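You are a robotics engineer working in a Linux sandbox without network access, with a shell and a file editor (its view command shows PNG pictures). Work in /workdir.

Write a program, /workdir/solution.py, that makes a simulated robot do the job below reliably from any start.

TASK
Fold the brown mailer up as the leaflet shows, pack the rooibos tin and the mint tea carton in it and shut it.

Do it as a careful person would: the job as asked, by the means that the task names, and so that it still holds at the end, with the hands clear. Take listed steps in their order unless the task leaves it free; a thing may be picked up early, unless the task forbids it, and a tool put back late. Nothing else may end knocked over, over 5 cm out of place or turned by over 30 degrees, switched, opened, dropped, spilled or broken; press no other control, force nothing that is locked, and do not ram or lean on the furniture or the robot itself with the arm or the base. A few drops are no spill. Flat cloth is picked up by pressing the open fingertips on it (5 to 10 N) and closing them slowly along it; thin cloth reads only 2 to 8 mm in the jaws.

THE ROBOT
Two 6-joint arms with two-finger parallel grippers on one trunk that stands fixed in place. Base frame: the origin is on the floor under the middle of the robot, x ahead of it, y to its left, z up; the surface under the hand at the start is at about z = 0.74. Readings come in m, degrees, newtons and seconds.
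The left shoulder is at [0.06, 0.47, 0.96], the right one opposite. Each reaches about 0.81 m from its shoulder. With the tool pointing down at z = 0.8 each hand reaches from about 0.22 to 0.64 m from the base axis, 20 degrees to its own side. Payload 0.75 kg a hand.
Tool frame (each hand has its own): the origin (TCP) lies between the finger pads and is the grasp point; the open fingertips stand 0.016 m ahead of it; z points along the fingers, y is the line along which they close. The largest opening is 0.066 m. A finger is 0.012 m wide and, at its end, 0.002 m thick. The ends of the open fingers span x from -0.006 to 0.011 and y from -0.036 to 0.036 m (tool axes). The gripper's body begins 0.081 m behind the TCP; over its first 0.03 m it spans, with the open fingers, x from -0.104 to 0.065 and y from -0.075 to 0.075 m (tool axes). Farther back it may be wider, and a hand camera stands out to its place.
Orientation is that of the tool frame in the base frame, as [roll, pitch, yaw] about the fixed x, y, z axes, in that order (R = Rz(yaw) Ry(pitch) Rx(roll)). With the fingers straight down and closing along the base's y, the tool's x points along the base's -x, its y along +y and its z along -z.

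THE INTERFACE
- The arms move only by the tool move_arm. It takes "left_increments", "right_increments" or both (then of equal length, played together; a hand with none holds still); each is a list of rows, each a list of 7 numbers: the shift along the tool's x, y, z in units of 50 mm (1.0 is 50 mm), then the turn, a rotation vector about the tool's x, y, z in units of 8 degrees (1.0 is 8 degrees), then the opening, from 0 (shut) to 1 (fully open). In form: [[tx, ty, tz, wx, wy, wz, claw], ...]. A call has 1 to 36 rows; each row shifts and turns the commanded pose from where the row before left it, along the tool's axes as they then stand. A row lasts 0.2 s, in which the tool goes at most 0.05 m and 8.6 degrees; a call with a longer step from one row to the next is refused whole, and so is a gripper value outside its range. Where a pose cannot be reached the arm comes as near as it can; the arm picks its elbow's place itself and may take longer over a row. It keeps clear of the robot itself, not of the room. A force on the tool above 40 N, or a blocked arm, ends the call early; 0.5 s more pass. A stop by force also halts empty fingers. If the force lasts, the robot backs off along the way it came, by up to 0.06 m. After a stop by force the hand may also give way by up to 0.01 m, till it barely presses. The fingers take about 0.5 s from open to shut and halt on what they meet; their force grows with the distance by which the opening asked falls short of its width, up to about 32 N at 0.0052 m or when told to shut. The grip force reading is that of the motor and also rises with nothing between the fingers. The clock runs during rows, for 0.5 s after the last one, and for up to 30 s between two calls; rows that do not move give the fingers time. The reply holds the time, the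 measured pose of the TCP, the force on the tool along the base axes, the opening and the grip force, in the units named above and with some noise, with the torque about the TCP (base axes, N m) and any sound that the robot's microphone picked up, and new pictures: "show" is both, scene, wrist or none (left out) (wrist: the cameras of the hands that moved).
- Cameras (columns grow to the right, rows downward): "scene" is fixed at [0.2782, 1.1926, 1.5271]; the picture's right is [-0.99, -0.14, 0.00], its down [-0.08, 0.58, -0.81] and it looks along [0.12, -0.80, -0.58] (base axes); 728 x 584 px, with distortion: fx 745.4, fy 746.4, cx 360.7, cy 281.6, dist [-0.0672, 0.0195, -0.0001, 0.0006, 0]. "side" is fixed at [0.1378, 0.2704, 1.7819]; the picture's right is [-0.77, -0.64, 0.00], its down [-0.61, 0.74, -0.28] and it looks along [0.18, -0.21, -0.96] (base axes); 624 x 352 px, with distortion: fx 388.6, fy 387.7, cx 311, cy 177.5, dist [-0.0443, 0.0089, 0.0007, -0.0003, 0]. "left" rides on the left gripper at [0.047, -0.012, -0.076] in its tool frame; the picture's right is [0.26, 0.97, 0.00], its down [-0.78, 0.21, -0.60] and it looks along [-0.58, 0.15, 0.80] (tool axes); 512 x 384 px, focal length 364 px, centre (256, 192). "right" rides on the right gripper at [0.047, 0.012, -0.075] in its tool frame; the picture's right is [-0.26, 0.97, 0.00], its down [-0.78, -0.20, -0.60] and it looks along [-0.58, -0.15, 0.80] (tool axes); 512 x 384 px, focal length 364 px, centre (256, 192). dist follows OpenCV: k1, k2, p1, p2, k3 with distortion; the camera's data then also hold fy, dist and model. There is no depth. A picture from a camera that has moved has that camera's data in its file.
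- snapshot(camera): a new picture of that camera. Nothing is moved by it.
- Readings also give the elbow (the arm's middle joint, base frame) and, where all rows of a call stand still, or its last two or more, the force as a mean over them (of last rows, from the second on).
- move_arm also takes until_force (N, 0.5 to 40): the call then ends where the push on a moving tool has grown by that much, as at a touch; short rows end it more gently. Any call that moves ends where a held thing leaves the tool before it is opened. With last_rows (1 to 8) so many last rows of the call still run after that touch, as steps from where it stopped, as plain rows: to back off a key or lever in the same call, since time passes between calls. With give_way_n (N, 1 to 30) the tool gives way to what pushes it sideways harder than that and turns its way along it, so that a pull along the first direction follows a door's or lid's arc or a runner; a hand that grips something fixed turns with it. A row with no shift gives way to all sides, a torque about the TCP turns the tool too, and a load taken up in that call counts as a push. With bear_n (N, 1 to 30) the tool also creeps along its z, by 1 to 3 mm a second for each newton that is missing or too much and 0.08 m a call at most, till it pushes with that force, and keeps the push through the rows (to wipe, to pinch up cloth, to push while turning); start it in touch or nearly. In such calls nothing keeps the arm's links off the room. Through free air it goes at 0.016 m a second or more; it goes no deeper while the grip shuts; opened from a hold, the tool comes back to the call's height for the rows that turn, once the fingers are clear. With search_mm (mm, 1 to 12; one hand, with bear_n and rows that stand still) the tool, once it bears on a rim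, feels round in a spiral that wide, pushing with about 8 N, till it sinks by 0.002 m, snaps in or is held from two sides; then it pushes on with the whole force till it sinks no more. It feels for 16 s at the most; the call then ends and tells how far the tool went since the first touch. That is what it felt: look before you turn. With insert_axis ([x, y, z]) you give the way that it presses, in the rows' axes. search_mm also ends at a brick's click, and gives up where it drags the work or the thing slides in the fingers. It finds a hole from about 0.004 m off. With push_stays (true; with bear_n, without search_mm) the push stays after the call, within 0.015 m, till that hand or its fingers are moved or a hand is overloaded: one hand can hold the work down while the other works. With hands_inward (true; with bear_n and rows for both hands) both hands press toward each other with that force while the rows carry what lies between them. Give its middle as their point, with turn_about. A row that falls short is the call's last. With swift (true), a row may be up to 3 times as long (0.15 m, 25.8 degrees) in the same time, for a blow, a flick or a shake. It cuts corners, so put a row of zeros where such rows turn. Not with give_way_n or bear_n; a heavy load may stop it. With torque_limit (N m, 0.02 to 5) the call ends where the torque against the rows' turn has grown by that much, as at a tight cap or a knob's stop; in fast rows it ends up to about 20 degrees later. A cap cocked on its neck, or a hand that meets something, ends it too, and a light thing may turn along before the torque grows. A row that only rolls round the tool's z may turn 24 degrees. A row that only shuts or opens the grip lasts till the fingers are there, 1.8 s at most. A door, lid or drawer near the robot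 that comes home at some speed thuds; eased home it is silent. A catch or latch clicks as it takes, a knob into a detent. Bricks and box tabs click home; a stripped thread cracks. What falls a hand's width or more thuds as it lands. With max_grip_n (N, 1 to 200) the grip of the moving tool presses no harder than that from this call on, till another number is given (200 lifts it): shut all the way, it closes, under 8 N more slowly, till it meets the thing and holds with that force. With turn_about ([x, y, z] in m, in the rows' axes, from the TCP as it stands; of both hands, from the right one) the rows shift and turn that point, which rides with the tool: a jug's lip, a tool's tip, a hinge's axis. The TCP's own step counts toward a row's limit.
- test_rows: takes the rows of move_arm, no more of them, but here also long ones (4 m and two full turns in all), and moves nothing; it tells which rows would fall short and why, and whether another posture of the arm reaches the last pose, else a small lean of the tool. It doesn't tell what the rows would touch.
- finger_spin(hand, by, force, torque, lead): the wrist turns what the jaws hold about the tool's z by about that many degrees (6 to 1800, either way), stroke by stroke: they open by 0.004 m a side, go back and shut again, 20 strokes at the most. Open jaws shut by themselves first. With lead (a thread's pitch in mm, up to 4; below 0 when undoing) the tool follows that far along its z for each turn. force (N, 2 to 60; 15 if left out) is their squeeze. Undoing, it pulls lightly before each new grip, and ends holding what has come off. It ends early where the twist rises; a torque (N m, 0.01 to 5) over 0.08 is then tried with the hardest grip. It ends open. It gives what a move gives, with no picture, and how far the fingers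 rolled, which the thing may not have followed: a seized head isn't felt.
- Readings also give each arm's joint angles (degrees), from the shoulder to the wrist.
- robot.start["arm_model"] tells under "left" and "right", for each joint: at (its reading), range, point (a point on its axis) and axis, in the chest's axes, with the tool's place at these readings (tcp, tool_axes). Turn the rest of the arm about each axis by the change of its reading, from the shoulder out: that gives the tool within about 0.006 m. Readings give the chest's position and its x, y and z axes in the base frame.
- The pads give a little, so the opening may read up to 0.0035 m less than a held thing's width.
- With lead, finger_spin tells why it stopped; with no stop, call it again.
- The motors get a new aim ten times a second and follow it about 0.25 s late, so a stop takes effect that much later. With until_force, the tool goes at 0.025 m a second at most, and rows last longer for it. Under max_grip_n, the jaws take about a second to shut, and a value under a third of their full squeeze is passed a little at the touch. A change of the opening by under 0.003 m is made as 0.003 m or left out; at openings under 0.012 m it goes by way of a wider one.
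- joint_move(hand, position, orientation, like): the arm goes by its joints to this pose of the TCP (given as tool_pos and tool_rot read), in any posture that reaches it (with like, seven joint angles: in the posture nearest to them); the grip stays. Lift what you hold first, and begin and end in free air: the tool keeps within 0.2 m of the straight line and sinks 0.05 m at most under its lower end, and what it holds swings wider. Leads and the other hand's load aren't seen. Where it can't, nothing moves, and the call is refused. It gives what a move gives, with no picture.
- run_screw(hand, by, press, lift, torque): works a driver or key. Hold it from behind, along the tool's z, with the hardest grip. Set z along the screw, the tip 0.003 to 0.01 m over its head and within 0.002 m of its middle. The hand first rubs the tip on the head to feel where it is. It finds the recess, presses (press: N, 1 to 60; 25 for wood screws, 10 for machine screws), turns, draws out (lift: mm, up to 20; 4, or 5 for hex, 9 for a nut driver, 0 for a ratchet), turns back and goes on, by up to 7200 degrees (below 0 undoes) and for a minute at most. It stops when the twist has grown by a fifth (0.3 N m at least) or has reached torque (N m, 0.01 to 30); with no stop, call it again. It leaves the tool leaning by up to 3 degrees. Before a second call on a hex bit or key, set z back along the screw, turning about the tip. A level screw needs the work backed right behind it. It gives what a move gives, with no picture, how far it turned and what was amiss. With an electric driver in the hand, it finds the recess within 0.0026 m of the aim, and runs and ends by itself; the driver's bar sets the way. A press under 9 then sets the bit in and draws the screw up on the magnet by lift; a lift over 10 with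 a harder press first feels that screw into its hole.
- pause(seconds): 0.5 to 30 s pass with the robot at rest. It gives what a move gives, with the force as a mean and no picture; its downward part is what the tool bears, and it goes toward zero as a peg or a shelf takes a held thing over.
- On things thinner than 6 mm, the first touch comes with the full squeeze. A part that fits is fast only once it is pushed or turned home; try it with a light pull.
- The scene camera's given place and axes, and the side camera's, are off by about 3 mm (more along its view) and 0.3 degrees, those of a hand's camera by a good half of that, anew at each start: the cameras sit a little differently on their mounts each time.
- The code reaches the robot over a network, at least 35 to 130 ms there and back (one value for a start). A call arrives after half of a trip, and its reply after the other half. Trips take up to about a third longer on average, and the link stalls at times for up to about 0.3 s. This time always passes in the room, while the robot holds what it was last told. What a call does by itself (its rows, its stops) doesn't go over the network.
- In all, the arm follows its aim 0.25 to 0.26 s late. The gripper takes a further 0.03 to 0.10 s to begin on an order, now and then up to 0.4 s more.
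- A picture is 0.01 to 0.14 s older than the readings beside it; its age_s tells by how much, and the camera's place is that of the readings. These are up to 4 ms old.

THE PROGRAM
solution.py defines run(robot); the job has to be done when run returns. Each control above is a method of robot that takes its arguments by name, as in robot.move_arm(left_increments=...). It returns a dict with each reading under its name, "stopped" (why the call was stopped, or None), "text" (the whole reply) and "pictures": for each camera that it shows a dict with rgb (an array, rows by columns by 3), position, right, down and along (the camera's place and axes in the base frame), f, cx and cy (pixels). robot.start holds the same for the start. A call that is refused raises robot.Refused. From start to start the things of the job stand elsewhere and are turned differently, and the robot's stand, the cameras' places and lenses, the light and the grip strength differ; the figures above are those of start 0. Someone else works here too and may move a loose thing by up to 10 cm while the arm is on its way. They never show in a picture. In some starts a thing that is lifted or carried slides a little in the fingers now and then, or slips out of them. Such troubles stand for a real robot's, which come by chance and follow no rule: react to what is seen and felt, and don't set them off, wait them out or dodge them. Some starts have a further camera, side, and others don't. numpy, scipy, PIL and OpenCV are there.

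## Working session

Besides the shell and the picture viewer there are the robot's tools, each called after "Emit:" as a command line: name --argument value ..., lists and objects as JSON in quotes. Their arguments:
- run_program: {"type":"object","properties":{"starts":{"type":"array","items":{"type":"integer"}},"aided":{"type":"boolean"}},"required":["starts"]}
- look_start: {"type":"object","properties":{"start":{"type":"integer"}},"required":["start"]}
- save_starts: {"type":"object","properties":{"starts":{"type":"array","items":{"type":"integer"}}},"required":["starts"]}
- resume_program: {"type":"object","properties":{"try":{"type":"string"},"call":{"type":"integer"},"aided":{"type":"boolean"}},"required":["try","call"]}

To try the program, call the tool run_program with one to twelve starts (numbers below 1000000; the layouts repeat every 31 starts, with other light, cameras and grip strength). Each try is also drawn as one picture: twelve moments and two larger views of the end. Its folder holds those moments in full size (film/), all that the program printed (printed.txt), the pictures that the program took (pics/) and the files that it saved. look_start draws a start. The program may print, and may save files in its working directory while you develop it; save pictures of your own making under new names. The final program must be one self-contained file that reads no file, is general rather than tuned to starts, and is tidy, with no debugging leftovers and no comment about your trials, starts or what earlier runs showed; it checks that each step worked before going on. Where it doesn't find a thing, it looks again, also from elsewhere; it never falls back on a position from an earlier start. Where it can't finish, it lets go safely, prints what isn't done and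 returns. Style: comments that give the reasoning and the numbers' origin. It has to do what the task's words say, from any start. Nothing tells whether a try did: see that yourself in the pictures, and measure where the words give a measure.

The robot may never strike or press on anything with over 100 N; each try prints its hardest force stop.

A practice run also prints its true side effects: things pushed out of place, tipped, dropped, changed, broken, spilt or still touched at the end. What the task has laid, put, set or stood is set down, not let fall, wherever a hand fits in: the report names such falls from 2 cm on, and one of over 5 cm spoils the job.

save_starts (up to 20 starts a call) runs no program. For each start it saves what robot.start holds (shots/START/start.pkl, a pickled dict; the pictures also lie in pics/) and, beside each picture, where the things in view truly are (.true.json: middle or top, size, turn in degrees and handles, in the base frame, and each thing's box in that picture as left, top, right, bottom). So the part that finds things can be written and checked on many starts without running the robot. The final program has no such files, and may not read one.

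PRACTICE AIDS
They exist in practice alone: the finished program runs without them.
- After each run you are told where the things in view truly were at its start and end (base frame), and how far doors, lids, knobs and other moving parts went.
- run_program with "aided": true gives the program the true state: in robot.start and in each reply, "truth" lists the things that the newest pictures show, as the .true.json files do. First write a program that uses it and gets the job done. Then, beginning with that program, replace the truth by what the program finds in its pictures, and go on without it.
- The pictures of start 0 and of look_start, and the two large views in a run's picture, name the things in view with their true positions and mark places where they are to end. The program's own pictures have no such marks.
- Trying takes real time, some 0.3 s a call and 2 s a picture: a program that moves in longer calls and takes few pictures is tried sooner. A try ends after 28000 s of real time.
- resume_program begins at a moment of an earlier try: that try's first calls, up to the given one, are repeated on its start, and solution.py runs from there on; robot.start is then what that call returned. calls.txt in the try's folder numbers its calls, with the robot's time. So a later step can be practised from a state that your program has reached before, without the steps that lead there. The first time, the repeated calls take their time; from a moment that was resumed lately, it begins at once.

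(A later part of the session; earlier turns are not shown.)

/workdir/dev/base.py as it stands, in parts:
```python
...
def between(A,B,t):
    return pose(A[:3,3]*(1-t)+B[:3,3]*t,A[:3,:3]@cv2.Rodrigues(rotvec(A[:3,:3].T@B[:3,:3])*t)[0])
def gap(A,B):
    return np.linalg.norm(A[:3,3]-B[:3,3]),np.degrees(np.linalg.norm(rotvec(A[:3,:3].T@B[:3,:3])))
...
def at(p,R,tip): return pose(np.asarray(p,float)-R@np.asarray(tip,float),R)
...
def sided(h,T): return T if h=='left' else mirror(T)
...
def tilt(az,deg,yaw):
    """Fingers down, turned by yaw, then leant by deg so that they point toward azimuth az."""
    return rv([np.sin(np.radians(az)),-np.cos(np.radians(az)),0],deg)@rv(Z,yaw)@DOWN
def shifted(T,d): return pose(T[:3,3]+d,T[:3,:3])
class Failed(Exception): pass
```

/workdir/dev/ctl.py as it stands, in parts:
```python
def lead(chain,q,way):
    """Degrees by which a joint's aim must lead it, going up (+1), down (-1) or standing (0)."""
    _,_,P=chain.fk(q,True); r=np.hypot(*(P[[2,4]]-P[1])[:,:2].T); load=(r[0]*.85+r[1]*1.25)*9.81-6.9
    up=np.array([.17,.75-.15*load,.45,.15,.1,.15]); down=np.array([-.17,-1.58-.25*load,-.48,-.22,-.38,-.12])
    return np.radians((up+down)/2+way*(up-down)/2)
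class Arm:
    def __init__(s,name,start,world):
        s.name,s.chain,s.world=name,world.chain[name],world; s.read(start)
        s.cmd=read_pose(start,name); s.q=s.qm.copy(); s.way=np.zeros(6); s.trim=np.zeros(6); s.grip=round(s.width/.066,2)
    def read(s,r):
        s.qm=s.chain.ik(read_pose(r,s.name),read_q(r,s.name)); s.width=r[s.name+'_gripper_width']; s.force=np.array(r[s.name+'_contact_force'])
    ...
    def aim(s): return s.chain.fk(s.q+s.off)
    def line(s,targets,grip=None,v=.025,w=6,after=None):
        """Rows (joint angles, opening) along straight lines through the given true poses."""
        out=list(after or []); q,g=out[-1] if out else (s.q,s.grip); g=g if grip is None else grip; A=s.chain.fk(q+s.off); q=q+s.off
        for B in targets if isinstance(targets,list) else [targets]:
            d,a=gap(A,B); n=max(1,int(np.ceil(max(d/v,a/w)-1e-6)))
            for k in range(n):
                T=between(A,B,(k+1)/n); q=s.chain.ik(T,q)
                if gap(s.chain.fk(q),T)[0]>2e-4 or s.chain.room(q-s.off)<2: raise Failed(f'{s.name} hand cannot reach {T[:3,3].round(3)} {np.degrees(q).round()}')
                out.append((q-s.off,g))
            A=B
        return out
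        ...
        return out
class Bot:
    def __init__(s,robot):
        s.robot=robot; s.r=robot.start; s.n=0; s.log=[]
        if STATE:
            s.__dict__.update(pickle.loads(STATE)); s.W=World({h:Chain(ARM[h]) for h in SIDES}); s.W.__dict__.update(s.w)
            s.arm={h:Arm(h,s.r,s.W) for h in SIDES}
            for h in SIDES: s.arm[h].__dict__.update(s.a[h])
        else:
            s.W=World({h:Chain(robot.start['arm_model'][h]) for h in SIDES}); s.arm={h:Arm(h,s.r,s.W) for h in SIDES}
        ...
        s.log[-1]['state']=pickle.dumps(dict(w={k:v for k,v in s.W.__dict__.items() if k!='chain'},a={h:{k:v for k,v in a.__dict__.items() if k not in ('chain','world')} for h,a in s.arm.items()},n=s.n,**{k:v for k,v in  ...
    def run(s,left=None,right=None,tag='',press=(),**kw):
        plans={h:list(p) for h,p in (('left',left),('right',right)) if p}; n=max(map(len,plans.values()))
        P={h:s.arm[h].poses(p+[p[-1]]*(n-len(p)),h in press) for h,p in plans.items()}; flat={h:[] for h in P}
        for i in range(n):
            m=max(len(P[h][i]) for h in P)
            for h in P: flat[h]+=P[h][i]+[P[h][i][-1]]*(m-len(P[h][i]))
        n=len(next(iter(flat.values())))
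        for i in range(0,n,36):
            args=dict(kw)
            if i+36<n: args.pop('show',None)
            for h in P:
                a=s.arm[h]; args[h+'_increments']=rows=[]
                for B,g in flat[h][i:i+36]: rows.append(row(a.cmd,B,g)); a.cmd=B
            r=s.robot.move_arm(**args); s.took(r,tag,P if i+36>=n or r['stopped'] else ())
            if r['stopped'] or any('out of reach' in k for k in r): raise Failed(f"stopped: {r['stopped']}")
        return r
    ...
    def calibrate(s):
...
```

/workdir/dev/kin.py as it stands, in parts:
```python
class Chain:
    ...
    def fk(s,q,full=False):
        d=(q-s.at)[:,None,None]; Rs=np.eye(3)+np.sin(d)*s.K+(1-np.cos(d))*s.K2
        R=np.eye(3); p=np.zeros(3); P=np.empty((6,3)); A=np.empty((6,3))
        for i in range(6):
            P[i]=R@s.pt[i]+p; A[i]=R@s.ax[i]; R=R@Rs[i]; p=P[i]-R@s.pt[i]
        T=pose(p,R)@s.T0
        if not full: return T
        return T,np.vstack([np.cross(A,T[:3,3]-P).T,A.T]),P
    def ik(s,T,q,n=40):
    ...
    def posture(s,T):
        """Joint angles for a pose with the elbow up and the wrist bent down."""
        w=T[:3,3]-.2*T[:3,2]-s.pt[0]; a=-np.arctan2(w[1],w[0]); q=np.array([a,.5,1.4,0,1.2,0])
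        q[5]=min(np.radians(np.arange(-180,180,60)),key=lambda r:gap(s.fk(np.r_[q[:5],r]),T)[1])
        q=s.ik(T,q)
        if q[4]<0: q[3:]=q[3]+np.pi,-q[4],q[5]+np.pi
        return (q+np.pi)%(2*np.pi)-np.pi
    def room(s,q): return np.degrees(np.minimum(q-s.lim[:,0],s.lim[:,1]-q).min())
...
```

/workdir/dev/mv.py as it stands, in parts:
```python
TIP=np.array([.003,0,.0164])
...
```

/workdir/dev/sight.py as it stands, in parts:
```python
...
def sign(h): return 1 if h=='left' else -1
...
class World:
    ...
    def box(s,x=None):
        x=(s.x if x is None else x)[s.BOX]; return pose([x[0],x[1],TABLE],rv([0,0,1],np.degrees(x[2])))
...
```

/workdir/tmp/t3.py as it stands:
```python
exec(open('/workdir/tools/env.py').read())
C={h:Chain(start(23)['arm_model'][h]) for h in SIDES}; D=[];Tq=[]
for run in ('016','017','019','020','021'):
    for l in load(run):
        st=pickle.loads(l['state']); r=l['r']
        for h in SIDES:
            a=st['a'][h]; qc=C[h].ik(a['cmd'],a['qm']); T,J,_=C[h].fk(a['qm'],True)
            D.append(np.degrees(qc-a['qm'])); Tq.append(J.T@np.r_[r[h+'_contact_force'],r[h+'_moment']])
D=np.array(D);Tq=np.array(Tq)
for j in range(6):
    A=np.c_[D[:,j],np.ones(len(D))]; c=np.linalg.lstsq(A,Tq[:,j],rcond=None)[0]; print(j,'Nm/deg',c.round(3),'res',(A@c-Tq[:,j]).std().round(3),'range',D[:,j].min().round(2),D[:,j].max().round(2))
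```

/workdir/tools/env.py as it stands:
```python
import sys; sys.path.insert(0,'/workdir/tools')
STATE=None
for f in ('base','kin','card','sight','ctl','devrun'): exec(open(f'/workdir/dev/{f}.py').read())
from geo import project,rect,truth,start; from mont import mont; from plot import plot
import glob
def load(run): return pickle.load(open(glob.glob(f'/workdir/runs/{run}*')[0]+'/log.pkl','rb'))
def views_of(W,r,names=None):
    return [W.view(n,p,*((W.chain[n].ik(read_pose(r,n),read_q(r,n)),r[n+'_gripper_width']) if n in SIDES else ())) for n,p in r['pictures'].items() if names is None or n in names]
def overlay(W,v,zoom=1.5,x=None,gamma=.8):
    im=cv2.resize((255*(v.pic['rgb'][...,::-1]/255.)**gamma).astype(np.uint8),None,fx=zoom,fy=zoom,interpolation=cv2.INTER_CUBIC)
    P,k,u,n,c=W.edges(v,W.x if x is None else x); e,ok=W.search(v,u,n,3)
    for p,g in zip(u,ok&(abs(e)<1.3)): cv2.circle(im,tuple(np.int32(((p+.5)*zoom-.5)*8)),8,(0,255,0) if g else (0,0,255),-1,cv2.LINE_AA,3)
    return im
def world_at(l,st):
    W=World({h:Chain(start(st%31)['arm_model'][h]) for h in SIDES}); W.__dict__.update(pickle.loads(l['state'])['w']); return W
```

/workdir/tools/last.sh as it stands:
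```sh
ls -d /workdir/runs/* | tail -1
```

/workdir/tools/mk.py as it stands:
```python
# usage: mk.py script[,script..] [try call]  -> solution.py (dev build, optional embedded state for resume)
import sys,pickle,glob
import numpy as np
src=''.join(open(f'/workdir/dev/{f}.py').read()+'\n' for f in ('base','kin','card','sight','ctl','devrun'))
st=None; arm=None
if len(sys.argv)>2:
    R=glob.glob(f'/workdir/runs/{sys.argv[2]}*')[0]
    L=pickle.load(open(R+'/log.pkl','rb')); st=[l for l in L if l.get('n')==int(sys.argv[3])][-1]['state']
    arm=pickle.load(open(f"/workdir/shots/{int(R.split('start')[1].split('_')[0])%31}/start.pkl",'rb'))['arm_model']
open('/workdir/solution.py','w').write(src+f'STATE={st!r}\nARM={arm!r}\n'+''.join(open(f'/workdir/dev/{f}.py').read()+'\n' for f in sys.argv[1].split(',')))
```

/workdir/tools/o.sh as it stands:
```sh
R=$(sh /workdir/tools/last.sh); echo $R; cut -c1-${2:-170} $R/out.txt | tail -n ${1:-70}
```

```bash
cd /workdir; cat >> tmp/t3.py <<'E'
print()
for j in range(6):
    A=np.c_[Tq[:,j],np.ones(len(D))]; c=np.linalg.lstsq(A,D[:,j],rcond=None)[0]; print(j,'Nm/deg',(1/c[0]).round(3),'off',c[1].round(2),'res',(A@c-D[:,j]).std().round(3),'tq range',Tq[:,j].min().round(2),Tq[:,j].max().round(2))
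for l in load('021')[-7:]:
    st=pickle.loads(l['state']); r=l['r']; h='left'; a=st['a'][h]; qc=C[h].ik(a['cmd'],a['qm']); T,J,_=C[h].fk(a['qm'],True)
    print(l['tag'],np.degrees(qc-a['qm']).round(2),(J.T@np.r_[r[h+'_contact_force'],r[h+'_moment']]).round(2),r[h+'_contact_force'],r[h+'_moment'],np.degrees(a['qm']).round())
E
python3 tmp/t3.py | tail -14
```

```text
0 Nm/deg -3.22 off 0.02 res 0.245 tq range -6.62 2.03
1 Nm/deg -3.104 off -0.22 res 0.662 tq range -6.35 3.98
2 Nm/deg -6.191 off 0.23 res 0.258 tq range -3.88 7.14
3 Nm/deg -6.97 off 0.2 res 0.542 tq range -2.56 0.77
4 Nm/deg -24.157 off -0.44 res 0.347 tq range -2.98 5.14
5 Nm/deg -0.627 off -0.15 res 0.482 tq range -0.13 0.2
wait [-0.03  1.2   0.31  1.47 -0.16 -1.34] [ 0.01 -4.49 -1.66 -0.   -0.51 -0.01] [-1.5, 2.3, 10.4] [0.09, 0.04, 0.0] [ 57.  33. 111.   5.   5. -31.]
press [ 0.23  1.6  -0.36  1.85  0.03 -1.55] [-0.35 -3.88  1.73  0.06  0.85  0.07] [-6.6, 11.5, 12.7] [-0.15, -0.04, 0.05] [ 58.  34. 109.  -6.   6. -18.]
drag [ 0.49 -0.76  0.83  3.03 -0.34 -2.79] [-1.   -0.25 -3.25 -0.05 -1.13  0.03] [6.8, -7.9, -3.5] [0.04, 0.0, 0.05] [ 61.  33. 112. -21.   5.   0.]
drag [-0.52  1.5  -0.17 -1.53  0.04  1.56] [ 2.03 -3.2   1.78  0.03  0.76 -0.06] [-9.8, 8.3, 10.8] [-0.17, -0.11, -0.07] [ 58.  34. 109.  -2.   6. -21.]
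press [-0.46  2.01 -0.09  0.75 -0.77 -0.67] [ 0.63 -6.35  0.96  0.13  0.98  0.1 ] [-8.9, 11.4, 19.4] [0.45, 0.29, 0.12] [ 58.  34. 109.  -6.   6. -18.]
drag [ 0.82 -0.28  1.1   0.5  -0.56  0.03] [-0.95 -1.91 -3.88 -0.06 -1.18  0.02] [6.3, -7.4, 0.6] [0.27, 0.02, 0.1] [ 61.  33. 112. -21.   5.  -1.]
drag [-0.97  1.92 -0.01  0.94  0.13 -0.87] [ 1.94 -5.04  0.4   0.06  0.17 -0.01] [-9.1, 7.5, 14.0] [-0.17, -0.1, -0.02] [ 59.  34. 109.  -5.   6. -18.]
```

```bash
cd /workdir; python3 - <<'E'
s=open('/workdir/dev/ctl.py').read()
a=s.index("    def line("); b=s.index("class Bot:")
new='''    def last(s,rows): return rows[-1] if rows else (s.q,s.grip,s.push)
    def line(s,targets,grip=None,v=.025,w=6,after=None,push=None):
        """Rows (joint angles, opening, force to exert) along straight lines through the given true poses."""
        out=list(after or []); q,g,F=s.last(out); g=g if grip is None else grip; A=s.chain.fk(q+s.off); q=q+s.off
        targets=targets if isinstance(targets,list) else [targets]
        for B,G in zip(targets,np.broadcast_to(F if push is None else push,(len(targets),3))):
            d,a=gap(A,B); n=max(1,int(np.ceil(max(d/v,a/w,np.linalg.norm(G-F)/5)-1e-6)))
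            for k in range(n):
                T=between(A,B,(k+1)/n); q=s.chain.ik(T,q)
                if gap(s.chain.fk(q),T)[0]>2e-4 or s.chain.room(q-s.off)<2: raise Failed(f'{s.name} hand cannot reach {T[:3,3].round(3)} {np.degrees(q).round()}')
                out.append((q-s.off,g,F+(G-F)*(k+1)/n))
            A,F=B,G
        return out
    def swing(s,T,grip=None,v=.04,after=None):
        """Rows to a pose, by even turns of the joints; slower toward the end so that the arm does not overrun."""
        out=list(after or []); q0,g,_=s.last(out); g=g if grip is None else grip
        q1=s.chain.posture(T)-s.off
        if gap(s.chain.fk(q1+s.off),T)[0]>2e-4 or s.chain.room(q1)<2: raise Failed(f'{s.name} hand cannot reach {T[:3,3].round(3)} {np.degrees(q1).round()}')
        F=[s.chain.fk(q0+(q1-q0)*t) for t in np.linspace(0,1,9)]; n=int(np.ceil(8*max(max(d/v,a/7) for d,a in map(gap,F,F[1:]))))
        steps=np.cumsum([.5]+[1]*max(n-1,0)+[.5,.2]); return out+[(q0+(q1-q0)*t/steps[-1],g,NONE) for t in steps]
    def stay(s,n=1,grip=None,after=None):
        out=list(after or []); q,g,F=s.last(out); return out+[(q,g if grip is None else grip,F)]*n
    def poses(s,rows):
        """The poses to command so that the joints, held back by their friction and their load, pass through the rows."""
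        out=[]; there=(s.q if s.push.any() else s.qm).copy(); A=s.cmd
        for q,g,F in rows:
            move=abs(q-there)>np.radians(.08); way=np.where(move,np.sign(q-there),s.way); s.trim[way!=s.way]=0; s.way=way; there[move]=q[move]
            T,J,_=s.chain.fk(q,True); load=J.T@np.r_[F,np.cross(T[:3,:3]@TIP,F)]/STIFF
            B=s.chain.fk(q+lead(s.chain,q,s.way)+s.trim+load); d,a=gap(A,B); n=int(np.ceil(max(d/.049,a/7.9,1e-9)))
            out.append([(between(A,B,(k+1)/n),g) for k in range(n)]); A=B; s.q,s.grip,s.push=q,g,F
        return out
'''
s=s[:a]+new+s[b:]
s="NONE=np.zeros(3); TIP=np.array([.003,0,.0164]); STIFF=np.degrees([2.8,4.6,4.0,1.4,.9,.3])\n"+s
s=s.replace("s.trim=np.zeros(6); s.grip","s.trim=np.zeros(6); s.push=NONE; s.grip").replace("tag='',press=(),","tag='',").replace(",h in press)",")")
open('/workdir/dev/ctl.py','w').write(s)
E
cat > dev/e15.py <<'E'
def job(b):
    b.calibrate(); L,R=b.left,b.right; B=b.W.box()
    for az,deg,yaw in ((-60,5,-60),(-10,40,0),(-100,40,-90)):
        H=lambda z:at([0,.05,z],tilt(az,deg,yaw),TIP); A={'left':L,'right':R}
        b.run(**{h:a.swing(B@sided(h,shifted(H(.04),Y*.06)),0) for h,a in A.items()})
        for h,a in A.items():
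            b.run(**{h:a.line([B@sided(h,H(z)) for z in (.03,.01,.003)],v=.01)},tag='touch')
            print(np.degrees(a.qm).round())
            for f in (10,20,25):
                b.run(**{h:a.stay(4,after=a.line(a.aim,push=-f*Z))},tag=f'F{f}',show='wrist')
                T,J,_=a.chain.fk(a.qm,True); F=-f*Z
                print('     dq',np.degrees(a.qm-a.q).round(2),'ff',np.degrees(J.T@np.r_[F,np.cross(T[:3,:3]@TIP,F)]/STIFF).round(2))
            b.run(**{h:a.line([a.aim,B@sided(h,H(.02)),B@sided(h,shifted(H(.05),Y*.1))],push=NONE)},tag='up')
E
python3 tools/mk.py mv,e15
```

```text
(no output)
```

Emit:
run_program --starts '[18]' --aided true

```text
start 18: the program ran to its end; ended at 51 s after 20 calls; force stops 0; side effects: mailer is still touched; picture: runs/022_start18/film.png
truly, at the start (base frame, m): brown mailer middle [0.304, -0.007, 0.741], turned -88.0 degrees; rooibos tin middle [0.378, 0.31, 0.749], turned -57.0 degrees; brown mailer inside top [0.308, -0.006, 0.743], turned -88.0 degrees; mint tea carton middle [0.396, -0.294, 0.749], turned 32.0 degrees; brown mailer right back ear middle [0.396, -0.123, 0.741], turned to 0.0 degrees (shut 90.0, open 0.0); brown mailer right wall top middle [0.311, -0.171, 0.741], turned to 0.0 degrees (shut 90.0, open 0.0); brown mailer right inner wall middle [0.312, -0.206, 0.741], turned to 0.0 degrees (shut 90.0, open 0.0); brown mailer right outer wall middle [0.31, -0.137, 0.741], turned to -0.0 degrees (shut 90.0, open 0.0); brown mailer right lid wing middle [0.483, -0.11, 0.741], turned to 0.0 degrees (shut 90.0, open 0.0); brown mailer right front ear middle [0.223, -0.13, 0.741], turned to -0.0 degrees (shut 90.0, open 0.0); brown mailer left inner wall middle [0.296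, 0.192, 0.741], turned to 0.0 degrees (shut 90.0, open 0.0); brown mailer back wall middle [0.392, -0.003, 0.741], turned to -0.0 degrees (shut 90.0, open 0.0); brown mailer left wall top middle [0.298, 0.158, 0.741], turned to 0.0 degrees (shut 90.0, open 0.0); brown mailer left back ear middle [0.386, 0.117, 0.741], turned to 0.0 degrees (shut 90.0, open 0.0); brown mailer left outer wall middle [0.299, 0.123, 0.741], turned to -0.0 degrees (shut 90.0, open 0.0); brown mailer lid middle [0.479, 0.0, 0.741], turned to -0.0 degrees (shut 90.0, open 0.0)
truly, at the end (base frame, m): brown mailer middle [0.306, -0.006, 0.741], turned -88.0 degrees; rooibos tin middle [0.378, 0.31, 0.749], turned -57.0 degrees; brown mailer inside top [0.31, -0.006, 0.743], turned -88.0 degrees; mint tea carton middle [0.396, -0.294, 0.749], turned 32.0 degrees; brown mailer right outer wall middle [0.311, -0.136, 0.742], turned to 0.0 degrees (shut 90.0, open 0.0); brown mailer right wall top middle [0.313, -0.17, 0.742], turned to -0.0 degrees (shut 90.0, open 0.0); brown mailer left outer wall middle [0.301, 0.124, 0.741], turned to 0.0 degrees (shut 90.0, open 0.0); brown mailer right front ear middle [0.224, -0.129, 0.742], turned to 0.0 degrees (shut 90.0, open 0.0); brown mailer right inner wall middle [0.314, -0.205, 0.742], turned to -0.0 degrees (shut 90.0, open 0.0); brown mailer front wall middle [0.218, -0.009, 0.742], turned to 0.0 degrees (shut 90.0, open 0.0); brown mailer right back ear middle [0.397, -0.122, 0.742], turned to 0.0 degrees (shut 90.0, open 0.0); brown mailer back wall middle [0.394, -0.002, 0.741], turned to 0.0 degrees (shut 90.0, open 0.0); brown mailer left front ear middle [0.215, 0.111, 0.742], turned to 0.0 degrees (shut 90.0, open 0.0); brown mailer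 left wall top middle [0.3, 0.159, 0.741], turned to 0.0 degrees (shut 90.0, open 0.0); brown mailer left back ear middle [0.388, 0.118, 0.742], turned to 0.0 degrees (shut 90.0, open 0.0); brown mailer left inner wall middle [0.298, 0.193, 0.742], turned to -0.0 degrees (shut 90.0, open 0.0)
truly, parts that move: brown mailer right back ear turns from 90 (shut) to 0 (open) degrees: 0 at the start, 0 to 0 on the way, 0 at the end; brown mailer right wall top turns from 90 (shut) to 0 (open) degrees: 0 at the start, 0 to 0 on the way, -0 at the end; brown mailer right inner wall turns from 90 (shut) to 0 (open) degrees: 0 at the start, 0 to 0 on the way, -0 at the end; brown mailer right outer wall turns from 90 (shut) to 0 (open) degrees: -0 at the start, -0 to 0.2 on the way, 0 at the end; brown mailer right lid wing turns from 90 (shut) to 0 (open) degrees: 0 at the start, 0 to 0 on the way, 0 at the end; brown mailer right front ear turns from 90 (shut) to 0 (open) degrees: -0 at the start, -0 to -0 on the way, 0 at the end; brown mailer left inner wall turns from 90 (shut) to 0 (open) degrees: 0 at the start, 0 to 0 on the way, -0 at the end; brown mailer back wall turns from 90 (shut) to 0 (open) degrees: -0 at the start, -0 to -0 on the way, 0 at the end
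^^^^^^^^^^^^^^^^^^^^^^^^^
  File "solution.py", line 409, in run
    if r['stopped'] or any('out of reach' in k for k in r): raise Failed(f"stopped: {r['stopped']}")
                                                            ^^^^^^^^^^^^^^^^^^^^^^^^^^^^^^^^^^^^^^^^
<run_path>.Failed: stopped: None
```

```bash
cd /workdir; sh tools/o.sh 120 200 | grep -v -E "cal|look|up"
```

```text
/workdir/runs/022_start18
#7  l 2 109 55 e 1 1 -2 F 0 0 4 w0 | #7  r 2 -110 56 e 1 -2 -1 F 1 0 4 w0 | 
#8 touch l 11 58 18 e 10 10 -1 F 1 17 10 w0 | 
[59. 41. 89. -0. 46.  3.]
#9 F10 l 11 58 18 e 10 9 -2 F -5 20 19 w0 | T 304 -7 2 
     dq [-1.35  0.1   0.1  -0.61  0.72  1.6 ] ff [0.   1.06 0.61 0.   0.13 0.  ]
#10 F20 l 11 58 18 e 10 9 -2 F 0 14 26 w0 | T 304 -7 2 
     dq [-1.36  0.11  0.09 -0.58  0.72  1.26] ff [0.   2.11 1.22 0.01 0.26 0.  ]
#11 F25 l 11 58 18 e 10 9 -2 F 0 13 30 w0 | T 304 -7 2 
     dq [-1.31  0.12  0.08 -0.7   0.73  1.19] ff [0.   2.64 1.53 0.01 0.32 0.  ]
#13 touch r 0 -54 19 e 0 -5 0 F -5 -7 7 w0 | 
[58. 39. 92.  2. 45. -1.]
#14 F10 r 1 -52 19 e 0 -3 -1 F -4 -10 16 w0 | T 305 -6 2 
     dq [-0.07 -0.14  0.39 -0.67  0.09  0.63] ff [ 0.    1.04  0.61 -0.03  0.16 -0.  ]
#15 F20 r 1 -52 19 e 1 -3 -1 F -2 -6 24 w0 | T 305 -6 2 
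     dq [-0.12 -0.11  0.35 -0.53  0.1   0.48] ff [ 0.    2.08  1.21 -0.06  0.32 -0.01]
#16 F25 r 1 -52 19 e 1 -3 -1 F -2 -3 27 w0 | T 305 -6 2 
     dq [-0.12 -0.11  0.35 -0.53  0.1   0.48] ff [ 0.    2.6   1.51 -0.08  0.39 -0.01]
#18  l -7 113 53 e 1 1 -2 F 1 -2 3 w0 | #18  r -7 -114 53 e 1 -2 -1 F 0 2 2 w0 | 
#19 touch l -5 50 20 e 3 -2 2 F -4 10 11 w0 | 
[ 75.  40. 102. -66.  41. 129.]
#20 F10 l -5 50 19 e 3 -2 2 F 0 0 14 w0 |   ODD {'left hand out of reach, approached as far as the arm can': "row 2 (row 2: the arm would meet the robot's body; short by 0.007 m and 1.0 degrees)"}
T 306 -6 2 
  File "solution.py", line 445, in run
    try: b=Bot(robot); job(b)
                       ~~~^^^
  File "solution.py", line 480, in job
    b.run(**{h:a.stay(4,after=a.line(a.aim,push=-f*Z))},tag=f'F{f}',show='wrist')
    ~~~~~^^^^^^^^^^^^^^^^^^^^^^^^^^^^^^^^^^^^^^^^^^^^^^^^^^^^^^^^^^^^^^^^^^^^^^^^
  File "solution.py", line 409, in run
    if r['stopped'] or any('out of reach' in k for k in r): raise Failed(f"stopped: {r['stopped']}")
                                                            ^^^^^^^^^^^^^^^^^^^^^^^^^^^^^^^^^^^^^^^^
<run_path>.Failed: stopped: None
```

```bash
cd /workdir; ls; wc -l dev/*.py tools/*
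```

```text
dev
pics
runs
shots
solution.py
start0
tmp
tools
   37 dev/base.py
   22 dev/card.py
  112 dev/ctl.py
   15 dev/devrun.py
   18 dev/e1.py
   23 dev/e10.py
   12 dev/e11.py
   15 dev/e12.py
   16 dev/e13.py
   17 dev/e14.py
   13 dev/e15.py
   14 dev/e2.py
   20 dev/e3.py
   26 dev/e4.py
   21 dev/e5.py
   31 dev/e6.py
   15 dev/e7.py
   12 dev/e8.py
   25 dev/e9.py
   34 dev/kin.py
   17 dev/mv.py
  224 dev/sight.py
   67 tools/clr.py
   15 tools/env.py
   22 tools/geo.py
    1 tools/last.sh
   10 tools/mk.py
   16 tools/mont.py
    1 tools/o.sh
   12 tools/plot.py
  883 total
```

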